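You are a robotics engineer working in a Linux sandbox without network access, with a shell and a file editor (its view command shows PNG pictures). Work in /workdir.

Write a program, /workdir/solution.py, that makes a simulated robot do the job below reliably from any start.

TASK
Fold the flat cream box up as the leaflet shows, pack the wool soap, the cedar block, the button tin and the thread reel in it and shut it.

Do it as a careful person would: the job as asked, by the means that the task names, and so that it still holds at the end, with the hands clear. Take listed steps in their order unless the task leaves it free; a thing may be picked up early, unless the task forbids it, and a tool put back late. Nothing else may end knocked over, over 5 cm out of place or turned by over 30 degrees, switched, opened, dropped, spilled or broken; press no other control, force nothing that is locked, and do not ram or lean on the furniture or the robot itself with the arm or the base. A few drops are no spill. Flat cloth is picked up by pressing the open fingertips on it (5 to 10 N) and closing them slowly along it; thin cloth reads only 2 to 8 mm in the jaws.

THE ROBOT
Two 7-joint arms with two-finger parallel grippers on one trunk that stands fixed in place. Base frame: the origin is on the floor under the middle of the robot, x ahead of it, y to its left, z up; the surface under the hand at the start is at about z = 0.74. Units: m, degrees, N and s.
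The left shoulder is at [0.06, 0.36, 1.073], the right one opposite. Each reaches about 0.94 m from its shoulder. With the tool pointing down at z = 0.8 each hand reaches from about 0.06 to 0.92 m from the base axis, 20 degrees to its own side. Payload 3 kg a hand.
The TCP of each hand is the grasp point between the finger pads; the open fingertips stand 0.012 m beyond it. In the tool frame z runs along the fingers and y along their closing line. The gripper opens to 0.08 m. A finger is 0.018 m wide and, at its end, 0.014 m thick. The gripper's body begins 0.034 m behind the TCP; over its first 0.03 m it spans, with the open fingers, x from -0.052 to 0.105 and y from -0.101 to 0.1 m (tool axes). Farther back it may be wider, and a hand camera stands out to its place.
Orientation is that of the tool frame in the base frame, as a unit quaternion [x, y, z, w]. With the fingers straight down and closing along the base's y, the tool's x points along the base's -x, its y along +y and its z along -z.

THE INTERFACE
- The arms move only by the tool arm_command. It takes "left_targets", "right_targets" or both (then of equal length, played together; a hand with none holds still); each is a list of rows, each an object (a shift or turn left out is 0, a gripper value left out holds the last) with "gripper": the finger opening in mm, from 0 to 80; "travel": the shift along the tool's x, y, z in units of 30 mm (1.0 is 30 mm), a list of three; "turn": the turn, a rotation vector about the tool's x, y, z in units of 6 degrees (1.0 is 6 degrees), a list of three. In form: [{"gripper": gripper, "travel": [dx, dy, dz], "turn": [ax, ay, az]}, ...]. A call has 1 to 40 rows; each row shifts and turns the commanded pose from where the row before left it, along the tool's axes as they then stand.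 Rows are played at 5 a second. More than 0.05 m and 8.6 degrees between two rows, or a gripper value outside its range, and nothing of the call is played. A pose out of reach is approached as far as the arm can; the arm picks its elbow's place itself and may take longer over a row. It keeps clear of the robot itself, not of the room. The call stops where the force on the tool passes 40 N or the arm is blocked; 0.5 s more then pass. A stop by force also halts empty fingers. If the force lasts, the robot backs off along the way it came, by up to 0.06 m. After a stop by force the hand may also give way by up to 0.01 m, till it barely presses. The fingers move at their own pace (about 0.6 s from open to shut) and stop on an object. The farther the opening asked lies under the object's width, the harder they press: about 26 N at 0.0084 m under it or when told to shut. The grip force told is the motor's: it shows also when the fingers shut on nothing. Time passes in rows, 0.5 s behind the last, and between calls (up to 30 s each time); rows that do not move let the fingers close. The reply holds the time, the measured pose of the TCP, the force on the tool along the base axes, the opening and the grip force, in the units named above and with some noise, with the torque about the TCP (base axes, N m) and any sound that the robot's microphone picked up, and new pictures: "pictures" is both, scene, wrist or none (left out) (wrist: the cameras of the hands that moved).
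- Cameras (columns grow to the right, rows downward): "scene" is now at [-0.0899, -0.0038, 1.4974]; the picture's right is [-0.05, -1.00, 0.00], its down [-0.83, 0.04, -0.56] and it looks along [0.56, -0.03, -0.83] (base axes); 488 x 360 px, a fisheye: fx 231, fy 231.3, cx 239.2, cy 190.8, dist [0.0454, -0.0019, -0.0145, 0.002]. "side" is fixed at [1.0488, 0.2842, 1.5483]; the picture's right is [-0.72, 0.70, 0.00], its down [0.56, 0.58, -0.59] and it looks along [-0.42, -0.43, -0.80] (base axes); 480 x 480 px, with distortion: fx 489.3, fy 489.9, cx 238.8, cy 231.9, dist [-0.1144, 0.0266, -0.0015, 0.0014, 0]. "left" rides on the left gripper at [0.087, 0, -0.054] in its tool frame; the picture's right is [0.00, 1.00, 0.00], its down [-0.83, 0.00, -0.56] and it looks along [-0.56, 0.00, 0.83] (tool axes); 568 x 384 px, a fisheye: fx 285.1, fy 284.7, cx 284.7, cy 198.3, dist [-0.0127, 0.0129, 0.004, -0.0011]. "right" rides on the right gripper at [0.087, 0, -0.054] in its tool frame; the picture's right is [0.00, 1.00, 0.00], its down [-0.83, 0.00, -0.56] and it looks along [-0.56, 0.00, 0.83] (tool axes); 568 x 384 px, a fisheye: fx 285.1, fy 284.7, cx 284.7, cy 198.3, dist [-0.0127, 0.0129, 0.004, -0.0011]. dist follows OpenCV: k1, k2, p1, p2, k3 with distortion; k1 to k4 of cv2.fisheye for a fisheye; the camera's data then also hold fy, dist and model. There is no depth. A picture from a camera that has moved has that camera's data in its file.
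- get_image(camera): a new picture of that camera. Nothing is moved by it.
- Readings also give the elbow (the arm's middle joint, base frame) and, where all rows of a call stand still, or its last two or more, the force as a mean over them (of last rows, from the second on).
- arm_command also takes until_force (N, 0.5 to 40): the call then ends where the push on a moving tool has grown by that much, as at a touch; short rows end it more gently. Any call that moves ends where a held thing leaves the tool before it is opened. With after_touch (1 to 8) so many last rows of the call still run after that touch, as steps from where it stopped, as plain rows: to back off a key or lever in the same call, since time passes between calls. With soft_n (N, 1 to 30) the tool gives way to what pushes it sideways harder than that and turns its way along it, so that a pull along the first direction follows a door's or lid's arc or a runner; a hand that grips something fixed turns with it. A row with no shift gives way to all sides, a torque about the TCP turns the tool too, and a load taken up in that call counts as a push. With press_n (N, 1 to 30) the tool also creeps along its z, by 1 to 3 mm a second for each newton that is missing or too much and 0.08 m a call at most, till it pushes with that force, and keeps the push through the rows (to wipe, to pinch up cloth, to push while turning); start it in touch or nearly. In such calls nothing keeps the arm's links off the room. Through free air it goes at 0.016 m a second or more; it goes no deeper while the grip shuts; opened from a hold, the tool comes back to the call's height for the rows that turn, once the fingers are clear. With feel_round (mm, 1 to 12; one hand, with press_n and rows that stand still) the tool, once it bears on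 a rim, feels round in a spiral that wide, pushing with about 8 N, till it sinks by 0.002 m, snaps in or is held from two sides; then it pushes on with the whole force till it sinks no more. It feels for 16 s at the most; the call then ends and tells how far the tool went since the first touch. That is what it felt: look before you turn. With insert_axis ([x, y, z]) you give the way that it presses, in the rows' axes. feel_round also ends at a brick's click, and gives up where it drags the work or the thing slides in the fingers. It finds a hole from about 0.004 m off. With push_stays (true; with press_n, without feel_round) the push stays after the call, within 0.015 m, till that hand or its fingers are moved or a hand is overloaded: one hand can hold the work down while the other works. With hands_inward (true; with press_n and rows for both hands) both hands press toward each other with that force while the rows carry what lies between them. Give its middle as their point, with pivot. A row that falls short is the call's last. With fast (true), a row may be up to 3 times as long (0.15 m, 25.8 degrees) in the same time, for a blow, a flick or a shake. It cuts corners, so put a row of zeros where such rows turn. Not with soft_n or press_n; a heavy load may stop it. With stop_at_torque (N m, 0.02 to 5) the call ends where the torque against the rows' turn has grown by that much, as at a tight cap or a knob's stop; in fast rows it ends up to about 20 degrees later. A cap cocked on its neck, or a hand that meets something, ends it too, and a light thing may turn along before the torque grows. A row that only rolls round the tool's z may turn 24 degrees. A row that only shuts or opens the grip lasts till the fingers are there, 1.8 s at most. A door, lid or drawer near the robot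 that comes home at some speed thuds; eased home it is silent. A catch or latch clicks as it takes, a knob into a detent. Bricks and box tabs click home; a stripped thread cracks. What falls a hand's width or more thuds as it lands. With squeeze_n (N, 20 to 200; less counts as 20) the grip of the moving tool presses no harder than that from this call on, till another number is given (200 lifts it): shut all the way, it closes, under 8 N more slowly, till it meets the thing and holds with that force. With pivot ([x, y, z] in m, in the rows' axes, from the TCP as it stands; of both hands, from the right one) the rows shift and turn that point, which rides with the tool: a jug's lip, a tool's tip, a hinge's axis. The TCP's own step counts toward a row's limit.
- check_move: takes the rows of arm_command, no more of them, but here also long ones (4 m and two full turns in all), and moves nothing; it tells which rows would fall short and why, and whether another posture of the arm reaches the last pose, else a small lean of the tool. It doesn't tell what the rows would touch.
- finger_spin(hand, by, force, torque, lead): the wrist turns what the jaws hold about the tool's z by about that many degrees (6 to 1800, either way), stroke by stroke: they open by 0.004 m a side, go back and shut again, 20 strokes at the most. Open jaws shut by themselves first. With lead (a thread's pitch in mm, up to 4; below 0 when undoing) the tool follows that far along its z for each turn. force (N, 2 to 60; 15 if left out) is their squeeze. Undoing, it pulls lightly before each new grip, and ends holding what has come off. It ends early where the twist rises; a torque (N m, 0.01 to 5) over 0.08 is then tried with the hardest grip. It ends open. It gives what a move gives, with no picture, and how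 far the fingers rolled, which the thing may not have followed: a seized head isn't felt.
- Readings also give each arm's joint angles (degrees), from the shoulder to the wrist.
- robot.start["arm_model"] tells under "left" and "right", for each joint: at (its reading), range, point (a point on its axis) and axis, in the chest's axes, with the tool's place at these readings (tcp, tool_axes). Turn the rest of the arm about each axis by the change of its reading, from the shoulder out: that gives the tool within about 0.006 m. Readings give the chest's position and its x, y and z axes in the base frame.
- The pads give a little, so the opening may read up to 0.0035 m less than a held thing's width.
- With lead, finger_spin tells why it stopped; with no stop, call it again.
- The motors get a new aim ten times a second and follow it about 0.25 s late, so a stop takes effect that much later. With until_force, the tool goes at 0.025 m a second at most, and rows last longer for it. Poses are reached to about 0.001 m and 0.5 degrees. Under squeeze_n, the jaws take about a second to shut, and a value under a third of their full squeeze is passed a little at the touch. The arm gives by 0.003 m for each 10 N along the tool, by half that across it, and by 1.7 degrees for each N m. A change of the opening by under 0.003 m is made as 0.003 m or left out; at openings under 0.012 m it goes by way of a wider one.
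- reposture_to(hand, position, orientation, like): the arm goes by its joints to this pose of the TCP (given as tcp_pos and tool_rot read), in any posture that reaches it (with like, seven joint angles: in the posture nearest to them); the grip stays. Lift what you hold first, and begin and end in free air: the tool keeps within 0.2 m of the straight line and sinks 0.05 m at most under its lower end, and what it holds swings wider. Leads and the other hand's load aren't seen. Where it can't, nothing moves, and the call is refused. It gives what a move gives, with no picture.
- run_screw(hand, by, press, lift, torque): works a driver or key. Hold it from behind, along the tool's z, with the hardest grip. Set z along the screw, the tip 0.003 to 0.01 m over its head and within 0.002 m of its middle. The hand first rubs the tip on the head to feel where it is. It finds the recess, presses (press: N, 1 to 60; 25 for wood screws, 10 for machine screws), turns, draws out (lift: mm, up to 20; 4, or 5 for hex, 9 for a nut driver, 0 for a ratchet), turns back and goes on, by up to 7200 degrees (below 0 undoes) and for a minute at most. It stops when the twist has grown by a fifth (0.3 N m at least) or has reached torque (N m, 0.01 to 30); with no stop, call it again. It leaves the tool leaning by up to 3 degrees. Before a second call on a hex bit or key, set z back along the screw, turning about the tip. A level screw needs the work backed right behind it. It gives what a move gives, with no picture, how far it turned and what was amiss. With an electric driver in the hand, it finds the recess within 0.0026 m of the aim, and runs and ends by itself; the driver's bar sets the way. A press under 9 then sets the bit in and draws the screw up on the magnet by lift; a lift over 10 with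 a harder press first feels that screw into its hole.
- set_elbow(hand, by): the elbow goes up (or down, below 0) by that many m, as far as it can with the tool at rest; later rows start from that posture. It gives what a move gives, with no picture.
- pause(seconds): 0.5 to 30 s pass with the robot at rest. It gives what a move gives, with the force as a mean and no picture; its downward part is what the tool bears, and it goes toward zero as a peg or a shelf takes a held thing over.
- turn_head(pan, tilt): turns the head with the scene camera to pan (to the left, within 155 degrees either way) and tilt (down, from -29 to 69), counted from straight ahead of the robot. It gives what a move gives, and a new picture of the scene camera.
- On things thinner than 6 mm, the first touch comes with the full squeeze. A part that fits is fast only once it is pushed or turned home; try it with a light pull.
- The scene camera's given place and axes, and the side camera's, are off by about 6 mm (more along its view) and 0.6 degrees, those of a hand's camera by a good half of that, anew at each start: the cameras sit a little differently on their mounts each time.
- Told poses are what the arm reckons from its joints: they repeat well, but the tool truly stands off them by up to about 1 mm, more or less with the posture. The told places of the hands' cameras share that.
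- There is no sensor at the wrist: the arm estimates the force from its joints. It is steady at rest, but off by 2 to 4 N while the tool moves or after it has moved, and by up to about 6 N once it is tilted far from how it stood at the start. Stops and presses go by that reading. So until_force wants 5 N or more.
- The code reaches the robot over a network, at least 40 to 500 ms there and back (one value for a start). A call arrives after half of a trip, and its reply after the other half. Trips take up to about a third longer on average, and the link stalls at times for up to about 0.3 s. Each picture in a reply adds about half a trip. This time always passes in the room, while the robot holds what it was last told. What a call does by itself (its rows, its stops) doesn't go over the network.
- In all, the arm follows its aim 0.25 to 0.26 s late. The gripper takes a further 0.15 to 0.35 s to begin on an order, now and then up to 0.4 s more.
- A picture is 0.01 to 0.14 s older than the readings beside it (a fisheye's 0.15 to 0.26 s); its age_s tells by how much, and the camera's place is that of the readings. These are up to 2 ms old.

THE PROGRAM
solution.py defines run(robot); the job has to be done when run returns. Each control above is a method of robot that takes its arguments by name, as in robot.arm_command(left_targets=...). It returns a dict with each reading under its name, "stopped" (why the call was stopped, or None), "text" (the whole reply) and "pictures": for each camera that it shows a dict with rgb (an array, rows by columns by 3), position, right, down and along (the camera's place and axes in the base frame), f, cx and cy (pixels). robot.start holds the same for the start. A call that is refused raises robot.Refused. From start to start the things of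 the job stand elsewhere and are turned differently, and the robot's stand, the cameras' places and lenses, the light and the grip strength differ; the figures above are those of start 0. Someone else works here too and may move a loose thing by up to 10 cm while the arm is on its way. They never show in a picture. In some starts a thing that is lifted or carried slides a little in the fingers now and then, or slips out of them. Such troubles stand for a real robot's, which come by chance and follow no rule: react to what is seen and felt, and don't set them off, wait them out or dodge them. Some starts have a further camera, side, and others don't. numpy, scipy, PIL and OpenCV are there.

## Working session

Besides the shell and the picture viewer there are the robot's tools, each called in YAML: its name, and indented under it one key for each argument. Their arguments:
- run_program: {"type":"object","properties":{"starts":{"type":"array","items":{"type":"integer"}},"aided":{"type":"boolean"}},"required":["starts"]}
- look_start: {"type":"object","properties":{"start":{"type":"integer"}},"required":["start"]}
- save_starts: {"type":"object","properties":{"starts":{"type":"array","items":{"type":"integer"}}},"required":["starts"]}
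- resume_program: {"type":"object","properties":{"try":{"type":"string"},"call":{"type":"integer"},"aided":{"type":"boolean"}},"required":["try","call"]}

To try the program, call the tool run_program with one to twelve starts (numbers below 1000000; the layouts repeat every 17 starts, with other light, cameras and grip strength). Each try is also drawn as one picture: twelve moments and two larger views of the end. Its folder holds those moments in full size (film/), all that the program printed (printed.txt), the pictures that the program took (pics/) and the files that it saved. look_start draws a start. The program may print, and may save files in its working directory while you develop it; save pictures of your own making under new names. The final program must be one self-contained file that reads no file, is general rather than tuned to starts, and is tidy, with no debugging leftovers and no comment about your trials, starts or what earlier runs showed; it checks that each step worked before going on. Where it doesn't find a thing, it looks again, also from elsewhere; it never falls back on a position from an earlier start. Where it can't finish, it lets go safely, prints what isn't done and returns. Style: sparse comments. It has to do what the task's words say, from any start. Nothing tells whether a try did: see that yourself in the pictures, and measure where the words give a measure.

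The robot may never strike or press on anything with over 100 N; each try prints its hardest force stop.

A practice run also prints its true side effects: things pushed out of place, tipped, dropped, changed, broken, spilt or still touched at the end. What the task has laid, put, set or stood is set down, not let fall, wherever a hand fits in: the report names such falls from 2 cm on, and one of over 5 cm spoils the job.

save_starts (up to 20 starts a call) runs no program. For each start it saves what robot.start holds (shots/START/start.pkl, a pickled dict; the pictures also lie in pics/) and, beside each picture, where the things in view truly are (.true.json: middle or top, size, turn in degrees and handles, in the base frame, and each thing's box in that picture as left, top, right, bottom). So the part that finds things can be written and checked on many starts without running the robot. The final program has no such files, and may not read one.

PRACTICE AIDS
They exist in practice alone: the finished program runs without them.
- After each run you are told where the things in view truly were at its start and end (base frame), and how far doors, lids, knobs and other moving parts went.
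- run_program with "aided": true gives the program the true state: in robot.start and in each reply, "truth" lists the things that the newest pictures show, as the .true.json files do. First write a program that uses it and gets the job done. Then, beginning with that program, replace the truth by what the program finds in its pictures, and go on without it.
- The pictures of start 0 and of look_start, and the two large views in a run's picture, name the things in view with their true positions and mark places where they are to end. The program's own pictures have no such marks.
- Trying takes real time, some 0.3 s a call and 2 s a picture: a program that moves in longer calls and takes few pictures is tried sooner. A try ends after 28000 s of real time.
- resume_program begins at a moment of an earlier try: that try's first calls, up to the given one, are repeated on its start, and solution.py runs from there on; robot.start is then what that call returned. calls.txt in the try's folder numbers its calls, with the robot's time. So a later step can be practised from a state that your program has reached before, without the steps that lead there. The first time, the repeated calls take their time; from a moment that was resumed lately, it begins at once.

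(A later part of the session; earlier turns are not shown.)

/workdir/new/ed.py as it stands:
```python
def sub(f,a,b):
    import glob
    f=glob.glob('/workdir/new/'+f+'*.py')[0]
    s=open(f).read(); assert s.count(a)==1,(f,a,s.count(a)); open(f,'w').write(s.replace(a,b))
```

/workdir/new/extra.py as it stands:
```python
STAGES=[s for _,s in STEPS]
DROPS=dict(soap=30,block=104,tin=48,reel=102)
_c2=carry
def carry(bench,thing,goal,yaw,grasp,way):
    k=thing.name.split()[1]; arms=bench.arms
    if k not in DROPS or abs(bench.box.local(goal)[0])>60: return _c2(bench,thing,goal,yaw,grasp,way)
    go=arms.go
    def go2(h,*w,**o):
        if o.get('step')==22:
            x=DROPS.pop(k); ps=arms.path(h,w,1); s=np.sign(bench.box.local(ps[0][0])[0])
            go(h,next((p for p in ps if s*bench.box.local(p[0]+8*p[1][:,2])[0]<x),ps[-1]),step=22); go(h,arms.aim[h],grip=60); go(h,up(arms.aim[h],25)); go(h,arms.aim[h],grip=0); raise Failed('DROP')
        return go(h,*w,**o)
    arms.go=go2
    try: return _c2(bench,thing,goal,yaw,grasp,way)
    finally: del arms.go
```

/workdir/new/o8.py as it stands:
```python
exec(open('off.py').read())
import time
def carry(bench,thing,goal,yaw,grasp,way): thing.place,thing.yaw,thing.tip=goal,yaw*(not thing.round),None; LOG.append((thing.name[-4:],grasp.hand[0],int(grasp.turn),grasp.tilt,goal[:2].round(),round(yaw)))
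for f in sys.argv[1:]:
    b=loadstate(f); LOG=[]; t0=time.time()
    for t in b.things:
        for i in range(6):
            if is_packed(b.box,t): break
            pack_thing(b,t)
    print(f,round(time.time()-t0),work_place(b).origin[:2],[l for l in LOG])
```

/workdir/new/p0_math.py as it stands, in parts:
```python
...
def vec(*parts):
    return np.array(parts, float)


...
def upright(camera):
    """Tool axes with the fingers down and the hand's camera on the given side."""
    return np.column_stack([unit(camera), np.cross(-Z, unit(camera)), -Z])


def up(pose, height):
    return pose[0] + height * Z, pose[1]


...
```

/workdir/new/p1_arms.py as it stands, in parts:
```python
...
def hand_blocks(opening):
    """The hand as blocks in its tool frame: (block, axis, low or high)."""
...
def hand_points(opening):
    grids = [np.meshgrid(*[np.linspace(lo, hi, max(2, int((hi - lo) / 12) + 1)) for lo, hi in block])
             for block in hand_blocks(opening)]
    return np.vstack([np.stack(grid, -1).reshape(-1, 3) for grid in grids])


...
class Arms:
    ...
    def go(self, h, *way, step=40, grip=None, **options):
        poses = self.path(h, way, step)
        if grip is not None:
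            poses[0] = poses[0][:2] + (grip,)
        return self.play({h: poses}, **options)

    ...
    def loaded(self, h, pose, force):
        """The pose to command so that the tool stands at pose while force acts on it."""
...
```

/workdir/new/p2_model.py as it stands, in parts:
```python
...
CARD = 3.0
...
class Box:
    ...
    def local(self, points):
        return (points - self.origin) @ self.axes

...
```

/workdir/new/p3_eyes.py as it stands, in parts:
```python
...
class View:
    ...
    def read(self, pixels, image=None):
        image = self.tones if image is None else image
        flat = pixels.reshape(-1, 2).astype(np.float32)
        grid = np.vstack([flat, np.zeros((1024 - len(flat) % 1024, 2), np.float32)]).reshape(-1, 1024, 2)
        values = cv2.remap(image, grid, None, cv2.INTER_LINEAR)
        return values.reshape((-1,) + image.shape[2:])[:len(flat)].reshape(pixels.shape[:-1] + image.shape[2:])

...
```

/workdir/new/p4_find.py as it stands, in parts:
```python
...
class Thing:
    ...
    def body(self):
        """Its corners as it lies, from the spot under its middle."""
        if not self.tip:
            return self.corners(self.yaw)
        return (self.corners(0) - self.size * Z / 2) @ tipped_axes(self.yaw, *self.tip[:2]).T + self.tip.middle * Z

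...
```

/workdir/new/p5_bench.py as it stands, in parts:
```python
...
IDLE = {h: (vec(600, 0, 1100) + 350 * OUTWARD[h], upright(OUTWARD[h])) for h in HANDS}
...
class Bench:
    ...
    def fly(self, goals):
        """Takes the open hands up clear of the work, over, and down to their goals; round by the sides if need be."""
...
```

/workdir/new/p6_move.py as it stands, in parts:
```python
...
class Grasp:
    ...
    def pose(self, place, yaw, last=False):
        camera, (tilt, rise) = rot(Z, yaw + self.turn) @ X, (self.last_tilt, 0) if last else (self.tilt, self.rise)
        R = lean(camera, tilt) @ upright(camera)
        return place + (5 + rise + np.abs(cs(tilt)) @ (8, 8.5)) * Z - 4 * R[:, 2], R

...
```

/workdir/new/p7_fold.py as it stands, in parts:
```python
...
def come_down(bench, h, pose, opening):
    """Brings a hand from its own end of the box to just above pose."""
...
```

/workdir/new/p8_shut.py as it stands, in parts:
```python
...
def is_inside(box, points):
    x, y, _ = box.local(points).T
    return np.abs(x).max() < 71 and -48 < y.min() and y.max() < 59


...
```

resume_program:
  try: "103_start41"
  call: 277
  aided: true

```text
start 41: the program ran to its end; ended at 1142 s after 374 calls; force stops 0; side effects: wool soap was let fall 4 cm into its place; picture: runs/111_start41/film.png
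truly, at the start (base frame, m): flat cream box middle [0.593, 0.107, 0.741], turned -180.0 degrees; wool soap middle [0.833, -0.011, 0.749], turned 116.0 degrees; flat cream box inside top [0.593, 0.105, 0.743], turned -180.0 degrees; cedar block middle [0.814, 0.106, 0.749], turned -40.0 degrees; button tin middle [0.41, 0.187, 0.749], turned -52.0 degrees; thread reel middle [0.399, -0.024, 0.75], turned 178.0 degrees; flat cream box inner wall middle [0.592, 0.239, 0.741], turned to -0.0 degrees (shut 90.0, open 0.0); flat cream box wall top middle [0.592, 0.216, 0.741], turned to -0.0 degrees (shut 90.0, open 0.0); box leaflet middle [0.584, -0.37, 0.873], turned -174.0 degrees; flat cream box front wall middle [0.592, 0.193, 0.741], turned to -0.0 degrees (shut 90.0, open 0.0); flat cream box right front ear middle [0.491, 0.194, 0.741], turned to 0.0 degrees (shut 90.0, open 0.0); flat cream box left front ear middle [0.693, 0.195, 0.741], turned to 0.0 degrees (shut 90.0, open 0.0); flat cream box lid flap middle [0.595, -0.137, 0.741], turned to 0.0 degrees (shut 90.0, open 0.0); flat cream box lid middle [0.594, -0.06, 0.741], turned to -0.0 degrees (shut 90.0, open 0.0); flat cream box right lid wing middle [0.503, -0.063, 0.741], turned to 0.0 degrees (shut 90.0, open 0.0); flat cream box left lid wing middle [0.685, -0.062, 0.741], turned to 0.0 degrees (shut 90.0, open 0.0)
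truly, at the end (base frame, m): flat cream box middle [0.579, 0.119, 0.741], turned 180.0 degrees; wool soap middle [0.608, 0.148, 0.752], turned -176.0 degrees; flat cream box inside top [0.579, 0.118, 0.743], turned 180.0 degrees; cedar block middle [0.814, 0.106, 0.749], turned -40.0 degrees; button tin middle [0.379, 0.188, 0.749], turned -52.0 degrees; thread reel middle [0.384, -0.023, 0.75], turned 178.0 degrees; flat cream box lid flap middle [0.578, -0.077, 0.857], turned to 44.9 degrees (shut 90.0, open 0.0); flat cream box lid middle [0.579, -0.027, 0.804], turned to 0.5 degrees (shut 90.0, open 0.0); flat cream box right lid wing middle [0.503, -0.02, 0.816], turned to 94.8 degrees (shut 90.0, open 0.0); flat cream box left lid wing middle [0.654, -0.02, 0.816], turned to 96.3 degrees (shut 90.0, open 0.0); flat cream box wall top middle [0.579, 0.183, 0.781], turned to 81.3 degrees (shut 90.0, open 0.0); flat cream box inner wall middle [0.579, 0.179, 0.762], turned to 97.6 degrees (shut 90.0, open 0.0); flat cream box front wall middle [0.579, 0.186, 0.761], turned to 89.3 degrees (shut 90.0, open 0.0); flat cream box back wall middle [0.579, 0.037, 0.754], turned to 37.7 degrees (shut 90.0, open 0.0); flat cream box left back ear middle [0.639, 0.055, 0.761], turned to 88.0 degrees (shut 90.0, open 0.0); flat cream box right back ear middle [0.52, 0.055, 0.76], turned to 88.1 degrees (shut 90.0, open 0.0)
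truly, parts that move: flat cream box inner wall turns from 90 (shut) to 0 (open) degrees: -0 at the start, -0 to 97.6 on the way, 97.6 at the end; flat cream box wall top turns from 90 (shut) to 0 (open) degrees: -0 at the start, -0 to 81.3 on the way, 81.3 at the end; flat cream box front wall turns from 90 (shut) to 0 (open) degrees: -0 at the start, -0 to 89.3 on the way, 89.3 at the end; flat cream box right front ear turns from 90 (shut) to 0 (open) degrees: 0 at the start, 0 to 0 on the way, 0 at the end; flat cream box left front ear turns from 90 (shut) to 0 (open) degrees: 0 at the start, 0 to 89.5 on the way, 89.5 at the end; flat cream box lid flap turns from 90 (shut) to 0 (open) degrees: 0 at the start, 0 to 44.9 on the way, 44.9 at the end; flat cream box lid turns from 90 (shut) to 0 (open) degrees: -0 at the start, -0 to 0.5 on the way, 0.5 at the end; flat cream box right lid wing turns from 90 (shut) to 0 (open) degrees: 0 at the start, 0 to 94.8 on the way, 94.8 at the end
```

```bash
cd /workdir/new && ./sm
```

```text
01:44:15
=== 111_start41
   290 soap l195/-29/31 832,-11 off 3,0 e 0,0,-1,0; wool soap: DROP; INSPECT 317 wool soap [-30. -30.] 4 None e[ 1. -0.] z12 tilt 0; 317 soap l180/0/49 747,188 off 66,21 e 1,-0,0,0; INSPECT 332 wool soap [-30. -29.] 4 None e[ 1. -0.] z12 tilt 0; 332 soap l270/0/49 609,148 off -135,-40 e 1,-0,0,0; INSPECT 347 wool soap [-30. -29.] 4 None e[ 0. -1.] z12 tilt 0; 347 soap l270/0/49 609,148 off -136,-40 e 0,-0,0,0; INSPECT 362 wool soap [-30. -30.] 4 None e[ 1. -1.] z12 tilt 0; 362 soap l270/0/49 608,148 off -135,-41 e 1,-1,0,0; INSPECT 377 wool soap [-30. -29.] 4 None e[ 1. -0.] z12 tilt 0; 377 soap l270/0/49 609,147 off -135,-40 e 1,-0,0,0; INSPECT 392 wool soap [-30. -29.] 4 None e[ 1. -1.] z12 tilt 0; 392 soap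 l270/0/49 609,148 off -135,-41 e 1,-1,0,0; INSPECT 407 wool soap [-30. -29.] 4 None e[ 1. -1.] z12 tilt 0; 407 soap l270/0/49 609,147 off -135,-41 e 1,-1,0,0; INSPECT 422 wool soap [-30. -29.] 4 None e[ 1. -1.] z12 tilt 0; 422 soap l270/0/49 609,147 off -135,-41 e 1,-1,0,0; INSPECT 437 wool soap [-30. -29.] 4 None e[ 1. -1.] z12 tilt 0; 437 soap l270/0/49 609,147 off -135,-41 e 1,-1,0,0; INSPECT 452 wool soap [-30. -29.] 4 None e[ 2. -1.] z12 tilt 0; 452 soap l270/0/49 609,147 off -134,-41 e 2,-1,0,0; INSPECT 467 wool soap [-30. -30.] 4 None e[ 1. -0.] z12 tilt 0; 467 soap l270/0/49 610,147 off -135,-40 e 1,-0,0,0; 632 soap l270/0/49 609,147 off -135,-41 e 1,-1,0,0; INSPECT 647 wool soap [-30. -29.] 4 None e[ 1. -0.] z12 tilt 0; 647 soap l270/0/49 609,147 off -135,-40 e 1,-0,0,0; <run_path>.Failed: the wool soap is not in the box ['drive', 'pack']
```

```bash
cd /workdir/new && python3 - <<'E'
from ed import sub
sub('p1','''def hand_points(opening):
    grids = [np.meshgrid(*[np.linspace(lo, hi, max(2, int((hi - lo) / 12) + 1)) for lo, hi in block])
             for block in hand_blocks(opening)]''','''def hand_points(opening, finger_step=12):
    grids = [np.meshgrid(*[np.linspace(lo, hi, max(2, int((hi - lo) / (finger_step if k < 4 else 12)) + 1)) for lo, hi in block])
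             for k, block in enumerate(hand_blocks(opening))]''')
sub('p5',"hand = hand_points(opening)","hand = hand_points(opening, 3.5 if len(poses) == 1 else 12)")
sub('p8',"-48 < y.min() and y.max() < 59","-51 < y.min() and y.max() < 60")
E
python3 o8.py ../runs/107_start30/state_312.pkl ../runs/107_start28/state_292.pkl ../runs/103_start41/state_277.pkl | cut -c1-700; ./bld 103_start41 277 pack shut
```

```text
../runs/107_start30/state_312.pkl 8 [612.  55.] [('soap', 'r', 252, -29, array([796., -24.]), 133), ('soap', 'r', 210, -10, array([796., -76.]), 193), ('soap', 'r', 180, -19, array([594.,  61.]), -180), ('lock', 'l', 288, -38, array([796.,  64.]), 32), ('lock', 'l', 0, -10, array([666.,  64.]), 0), (' tin', 'l', 60, 0, array([661.,  19.]), 30), ('reel', 'l', 90, 0, array([598.,  17.]), 0)]
../runs/107_start28/state_292.pkl 3 [570.   64.7] [('soap', 'r', 0, 19, array([744., -32.]), 238), ('soap', 'r', 0, 0, array([536.,  68.]), 3), ('lock', 'l', 0, 0, array([608.,  75.]), 3), (' tin', 'l', 90, 0, array([605.,  30.]), 3), ('reel', 'l', 90, 0, array([542.,  24.]), 3)]
../runs/103_start41/state_277.pkl 3 [570. 119.] [('soap', 'l', 195, -29, array([744., 188.]), 178), ('soap', 'l', 0, 0, array([543., 127.]), 180), ('lock', 'l', 0, 10, array([615., 130.]), 180), (' tin', 'l', 90, 0, array([610.,  85.]), 0), ('reel', 'l', 30, 0, array([547.,  83.]), 60)]
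```

resume_program:
  try: "103_start41"
  call: 277
  aided: true

```text
start 41: the program ran to its end; ended at 963 s after 273 calls; force stops 0; side effects: wool soap was let fall 4 cm into its place; button tin was let fall 5 cm into its place; picture: runs/112_start41/film.png
truly, at the start (base frame, m): flat cream box middle [0.593, 0.107, 0.741], turned -180.0 degrees; wool soap middle [0.833, -0.011, 0.749], turned 116.0 degrees; flat cream box inside top [0.593, 0.105, 0.743], turned -180.0 degrees; cedar block middle [0.814, 0.106, 0.749], turned -40.0 degrees; button tin middle [0.41, 0.187, 0.749], turned -52.0 degrees; thread reel middle [0.399, -0.024, 0.75], turned 178.0 degrees; flat cream box inner wall middle [0.592, 0.239, 0.741], turned to -0.0 degrees (shut 90.0, open 0.0); flat cream box wall top middle [0.592, 0.216, 0.741], turned to -0.0 degrees (shut 90.0, open 0.0); box leaflet middle [0.584, -0.37, 0.873], turned -174.0 degrees; flat cream box front wall middle [0.592, 0.193, 0.741], turned to -0.0 degrees (shut 90.0, open 0.0); flat cream box right front ear middle [0.491, 0.194, 0.741], turned to 0.0 degrees (shut 90.0, open 0.0); flat cream box left front ear middle [0.693, 0.195, 0.741], turned to 0.0 degrees (shut 90.0, open 0.0); flat cream box lid flap middle [0.595, -0.137, 0.741], turned to 0.0 degrees (shut 90.0, open 0.0); flat cream box lid middle [0.594, -0.06, 0.741], turned to -0.0 degrees (shut 90.0, open 0.0); flat cream box right lid wing middle [0.503, -0.063, 0.741], turned to 0.0 degrees (shut 90.0, open 0.0); flat cream box left lid wing middle [0.685, -0.062, 0.741], turned to 0.0 degrees (shut 90.0, open 0.0)
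truly, at the end (base frame, m): flat cream box middle [0.58, 0.12, 0.741], turned -180.0 degrees; wool soap middle [0.611, 0.151, 0.752], turned -176.0 degrees; flat cream box inside top [0.58, 0.119, 0.743], turned -180.0 degrees; cedar block middle [0.615, 0.103, 0.752], turned 0.0 degrees; button tin middle [0.528, 0.103, 0.752], turned -53.0 degrees; thread reel middle [0.569, 0.077, 0.753], turned 83.0 degrees; flat cream box lid flap middle [0.58, -0.078, 0.854], turned to 44.9 degrees (shut 90.0, open 0.0); flat cream box lid middle [0.58, -0.027, 0.802], turned to 0.3 degrees (shut 90.0, open 0.0); flat cream box left lid wing middle [0.656, -0.02, 0.815], turned to 96.3 degrees (shut 90.0, open 0.0); flat cream box right lid wing middle [0.504, -0.02, 0.815], turned to 94.8 degrees (shut 90.0, open 0.0); flat cream box wall top middle [0.58, 0.184, 0.781], turned to 81.3 degrees (shut 90.0, open 0.0); flat cream box inner wall middle [0.58, 0.18, 0.762], turned to 97.6 degrees (shut 90.0, open 0.0); flat cream box front wall middle [0.58, 0.187, 0.761], turned to 89.3 degrees (shut 90.0, open 0.0); flat cream box back wall middle [0.58, 0.038, 0.753], turned to 36.8 degrees (shut 90.0, open 0.0); flat cream box left back ear middle [0.64, 0.056, 0.761], turned to 88.0 degrees (shut 90.0, open 0.0); flat cream box right back ear middle [0.521, 0.056, 0.76], turned to 88.1 degrees (shut 90.0, open 0.0)
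truly, parts that move: flat cream box inner wall turns from 90 (shut) to 0 (open) degrees: -0 at the start, -0 to 97.6 on the way, 97.6 at the end; flat cream box wall top turns from 90 (shut) to 0 (open) degrees: -0 at the start, -0 to 81.3 on the way, 81.3 at the end; flat cream box front wall turns from 90 (shut) to 0 (open) degrees: -0 at the start, -0 to 89.3 on the way, 89.3 at the end; flat cream box right front ear turns from 90 (shut) to 0 (open) degrees: 0 at the start, 0 to 0 on the way, 0 at the end; flat cream box left front ear turns from 90 (shut) to 0 (open) degrees: 0 at the start, 0 to 89.5 on the way, 89.5 at the end; flat cream box lid flap turns from 90 (shut) to 0 (open) degrees: 0 at the start, 0 to 44.9 on the way, 44.9 at the end; flat cream box lid turns from 90 (shut) to 0 (open) degrees: -0 at the start, -0 to 0.5 on the way, 0.3 at the end; flat cream box right lid wing turns from 90 (shut) to 0 (open) degrees: 0 at the start, 0 to 94.8 on the way, 94.8 at the end
```

```bash
cd /workdir/new && ./sm
```

```text
01:54:29
=== 112_start41
   290 soap l195/-29/31 832,-11 off -1,-1 e -1,-1,-1,0; wool soap: DROP; INSPECT 317 wool soap [-32. -29.] 4 None e[ 1. -1.] z12 tilt 0; 317 soap l180/0/49 743,187 off 68,20 e 1,-1,0,0; packing the wool soap: there is no way to move the wool soap; packing the wool soap: there is no way to move the wool soap; cedar block: DROP; INSPECT 353 cedar block [-116.   31.] -65 [  0. -89.  28.] e[ 1. -1.] z27 tilt 90; 353 block l0/10/50 811,105 off 80,-16 e 1,-1,15,90; INSPECT 376 cedar block [-165.  -94.] 86 None e[-1. -1.] z9 tilt 180; 376 block l0/19/50 695,86 off 0,24 e -0,-1,-3,180; INSPECT 400 cedar block [-36.  19.] -0 None e[ 1. -3.] z12 tilt 180; 400 block l0/0/49 744,212 off 0,-2 e 0,-3,0,180; packing the cedar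 block: there is no way to move the cedar block; packing the cedar block: there is no way to move the cedar block; button tin: DROP; INSPECT 436 button tin [48. 19.] -0 None e[-0. -3.] z12 tilt 0; 436 tin l90/0/49 380,187 off -30,14 e -0,-3,0,0; packing the button tin: there is no way to move the button tin; packing the button tin: there is no way to move the button tin; H457; thread reel: DROP; INSPECT 472 thread reel [137.  68.] -0 None e[-1. -0.] z10 tilt 0; 472 reel l90/0/49 384,-24 off -126,-26 e -1,-0,0,0; packing the button tin: there is no way to move the button tin; packing the button tin: there is no way to move the button tin; packing the button tin: there is no way to move the button tin; <run_path>.Failed: the button tin is not in the box ['drive', 'pack']
```

```bash
cd /workdir/new && python3 - <<'E'
from ed import sub
sub('p8','''def is_inside(box, points):
    x, y, _ = box.local(points).T
    return np.abs(x).max() < 71 and -51 < y.min() and y.max() < 60


def is_packed(box, thing):
    return thing.body()[:, 2].max() < 37 and is_inside(box, thing.body() + thing.place)
''','''def wall_gap(box, points):
    x, y, _ = box.local(points).T
    return min(80 - np.abs(x).max(), y.min() + 58, 67 - y.max())


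def is_packed(box, thing):
    return thing.body()[:, 2].max() < 37 and wall_gap(box, thing.body() + thing.place) > -3
''')
sub('p8',"if is_inside(box, shape + place) and","if wall_gap(box, shape + place) > 9 and")
sub('p8','''def pack_thing(bench, thing):
''','''def nudge(bench, thing):
    """Slides a thing that the fingers cannot get round toward its place, under the fingertips."""
    arms, box, h = bench.arms, bench.box, bench.front
    start, end = (box.pose(vec(x, y, CARD + thing.size[2]), upright(-Y)) for x, y, _ in (box.local(thing.place), thing.slot))
    bench.fly({**IDLE, h: up(start, 110)})
    come_down(bench, h, start, 0)
    arms.go(h, *[arms.loaded(h, pose, 8 * Z) for pose in (start, start, start, end)], step=4)


def pack_thing(bench, thing):
''')
sub('p8','''        return carry(bench, thing, *plan)
    beside''','''        return carry(bench, thing, *plan)
    if is_packed(box, thing) and not thing.tip:
        return nudge(bench, thing)
    beside''')
E
./bld 103_start41 277 pack shut
```

```text
(no output)
```

resume_program:
  try: "103_start41"
  call: 277
  aided: true

```text
start 41: the program ran to its end; ended at 1149 s after 404 calls; force stops 0; side effects: button tin was let fall 3 cm into its place; picture: runs/113_start41/film.png
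truly, at the start (base frame, m): flat cream box middle [0.593, 0.107, 0.741], turned -180.0 degrees; wool soap middle [0.833, -0.011, 0.749], turned 116.0 degrees; flat cream box inside top [0.593, 0.105, 0.743], turned -180.0 degrees; cedar block middle [0.814, 0.106, 0.749], turned -40.0 degrees; button tin middle [0.41, 0.187, 0.749], turned -52.0 degrees; thread reel middle [0.399, -0.024, 0.75], turned 178.0 degrees; flat cream box inner wall middle [0.592, 0.239, 0.741], turned to -0.0 degrees (shut 90.0, open 0.0); flat cream box wall top middle [0.592, 0.216, 0.741], turned to -0.0 degrees (shut 90.0, open 0.0); box leaflet middle [0.584, -0.37, 0.873], turned -174.0 degrees; flat cream box front wall middle [0.592, 0.193, 0.741], turned to -0.0 degrees (shut 90.0, open 0.0); flat cream box right front ear middle [0.491, 0.194, 0.741], turned to 0.0 degrees (shut 90.0, open 0.0); flat cream box left front ear middle [0.693, 0.195, 0.741], turned to 0.0 degrees (shut 90.0, open 0.0); flat cream box lid flap middle [0.595, -0.137, 0.741], turned to 0.0 degrees (shut 90.0, open 0.0); flat cream box lid middle [0.594, -0.06, 0.741], turned to -0.0 degrees (shut 90.0, open 0.0); flat cream box right lid wing middle [0.503, -0.063, 0.741], turned to 0.0 degrees (shut 90.0, open 0.0); flat cream box left lid wing middle [0.685, -0.062, 0.741], turned to 0.0 degrees (shut 90.0, open 0.0)
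truly, at the end (base frame, m): flat cream box middle [0.514, 0.098, 0.741], turned 180.0 degrees; wool soap middle [0.477, 0.107, 0.752], turned -176.0 degrees; flat cream box inside top [0.514, 0.096, 0.743], turned 180.0 degrees; cedar block middle [0.548, 0.109, 0.752], turned 0.0 degrees; button tin middle [0.465, 0.134, 0.764], turned -57.0 degrees; thread reel middle [0.384, -0.023, 0.75], turned 178.0 degrees; flat cream box lid flap middle [0.513, -0.099, 0.856], turned to 44.9 degrees (shut 90.0, open 0.0); box leaflet middle [0.584, -0.37, 0.873], turned -174.0 degrees; flat cream box wall top middle [0.514, 0.161, 0.781], turned to 81.3 degrees (shut 90.0, open 0.0); flat cream box left lid wing middle [0.589, -0.042, 0.816], turned to 96.3 degrees (shut 90.0, open 0.0); flat cream box front wall middle [0.514, 0.164, 0.761], turned to 89.3 degrees (shut 90.0, open 0.0); flat cream box inner wall middle [0.514, 0.157, 0.762], turned to 97.6 degrees (shut 90.0, open 0.0); flat cream box lid middle [0.513, -0.048, 0.803], turned to 0.5 degrees (shut 90.0, open 0.0); flat cream box left side middle [0.596, 0.097, 0.761], turned to 88.3 degrees (shut 90.0, open 0.0); flat cream box right lid wing middle [0.438, -0.041, 0.816], turned to 94.8 degrees (shut 90.0, open 0.0); flat cream box left back ear middle [0.573, 0.033, 0.761], turned to 88.0 degrees (shut 90.0, open 0.0)
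truly, parts that move: flat cream box inner wall turns from 90 (shut) to 0 (open) degrees: -0 at the start, -0 to 97.6 on the way, 97.6 at the end; flat cream box wall top turns from 90 (shut) to 0 (open) degrees: -0 at the start, -0 to 81.3 on the way, 81.3 at the end; flat cream box front wall turns from 90 (shut) to 0 (open) degrees: -0 at the start, -0 to 89.3 on the way, 89.3 at the end; flat cream box right front ear turns from 90 (shut) to 0 (open) degrees: 0 at the start, 0 to 89.5 on the way, 89.5 at the end; flat cream box left front ear turns from 90 (shut) to 0 (open) degrees: 0 at the start, 0 to 89.5 on the way, 89.5 at the end; flat cream box lid flap turns from 90 (shut) to 0 (open) degrees: 0 at the start, 0 to 44.9 on the way, 44.9 at the end; flat cream box lid turns from 90 (shut) to 0 (open) degrees: -0 at the start, -0 to 0.5 on the way, 0.5 at the end; flat cream box right lid wing turns from 90 (shut) to 0 (open) degrees: 0 at the start, 0 to 94.8 on the way, 94.8 at the end
```

```bash
cd /workdir/new && ./sm; grep nudge ../runs/113*/trace.txt | grep -v fly | cut -c1-100
```

```text
02:08:46
=== 113_start41
   290 soap l195/-29/31 832,-11 off 1,1 e 1,0,0,0; wool soap: DROP; INSPECT 317 wool soap [-32. -30.] 4 None e[ 1. -0.] z12 tilt 0; 317 soap l180/0/49 745,189 off 68,20 e 1,-0,0,0; 330 back=54(38) ag0.09 ERR[59.5, 21.3]; 330 back=54(38) ag0.09 ERR[62.3, 27.1]; 330 back=54(38) ag0.05 ERR[60.3, 14.5]; 330 back=39 ag0.25 ERR[-18.3, -1.5]; 330 back=42(38) ag0.19 ERR[-22.6, -10.0]; INSPECT 349 wool soap [-32. -30.] 4 None e[ 1. -1.] z12 tilt 0; 349 soap l0/0/49 611,148 off 68,21 e 1,-1,0,0; INSPECT 370 wool soap [ 36. -10.] 4 None e[ 1. -1.] z12 tilt 0; cedar block: DROP; INSPECT 392 cedar block [-103.   -4.] -6 [  0. 117.  30.] e[-1.  2.] z29 tilt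 63; 392 block l0/10/50 811,105 off 66,-8 e -1,2,5,63; INSPECT 415 cedar block [-179.  -57.] -36 None e[-1. -1.] z9 tilt 0; 415 block l0/-38/45 616,100 off 12,-11 e -1,-1,1,0; 431 block l0/0/49 692,153 off 1,0 e 2,-1,-2,0; button tin: DROP; NOTE 465 right hand out of reach, approached as far as the arm can: row 1; INSPECT 474 button tin [ 49. -40.] 67 [ 0. 32. 29.] e[-0.  2.] z24 tilt 51; 474 tin l120/0/49 380,187 off -80,73 e -0,2,0,51; INSPECT 486 wool soap [ 36. -10.] 2 None e[ 1. -1.] z12 tilt 0; packing the button tin: there is no way to move the button tin; INSPECT 668 wool soap [36. -9.] 4 None e[ 1. -1.] z12 tilt 0; packing the button tin: there is no way to move the button tin; INSPECT 681 wool soap [36. -9.] 4 None e[ 1. -1.] z12 tilt 0; <run_path>.Failed: the button tin is not in the box ['drive', 'pack']
323 609 come_down<nudge L[-30.7 -29.8 76.6] lag[0.7 0 -0.4] F[-1 -1 0] g0 e-350
324 612 come_down<nudge L[-32.5 -29.8 29.8] lag[-1.1 0 -0.2] F[-1 0 -0] g0 e-350
325 617 nudge<pack_thing L[33.4 -9.1 22.3] lag[-3.3 0.1 3.6] F[-3 -1 6] g0 e-350
355 664 come_down<nudge L[-31.2 -29.8 76.7] lag[0.3 -0.6 -0.3] F[-1 -1 -0] g0 e-349
356 667 come_down<nudge L[-31.1 -28.4 30 ] lag[0.3 0.8 0 ] F[-1 0 -0] g0 e-349
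357 672 nudge<pack_thing L[35.9 -8.3 22.2] lag[-0.8 1 3.4] F[-3 0 6] g0 e-349
```

```bash
cd /workdir/new && python3 - <<'E'
from ed import sub
s=open('p8_shut.py').read()
a=s.index('def nudge('); b=s.index('def pack_thing(')
open('p8_shut.py','w').write(s[:a]+s[b:])
sub('p8','''    if is_packed(box, thing) and not thing.tip:
        return nudge(bench, thing)
''','')
E
echo 'STAGES=[s for _,s in STEPS]' > extra.py; ./bld
```

```text
(no output)
```

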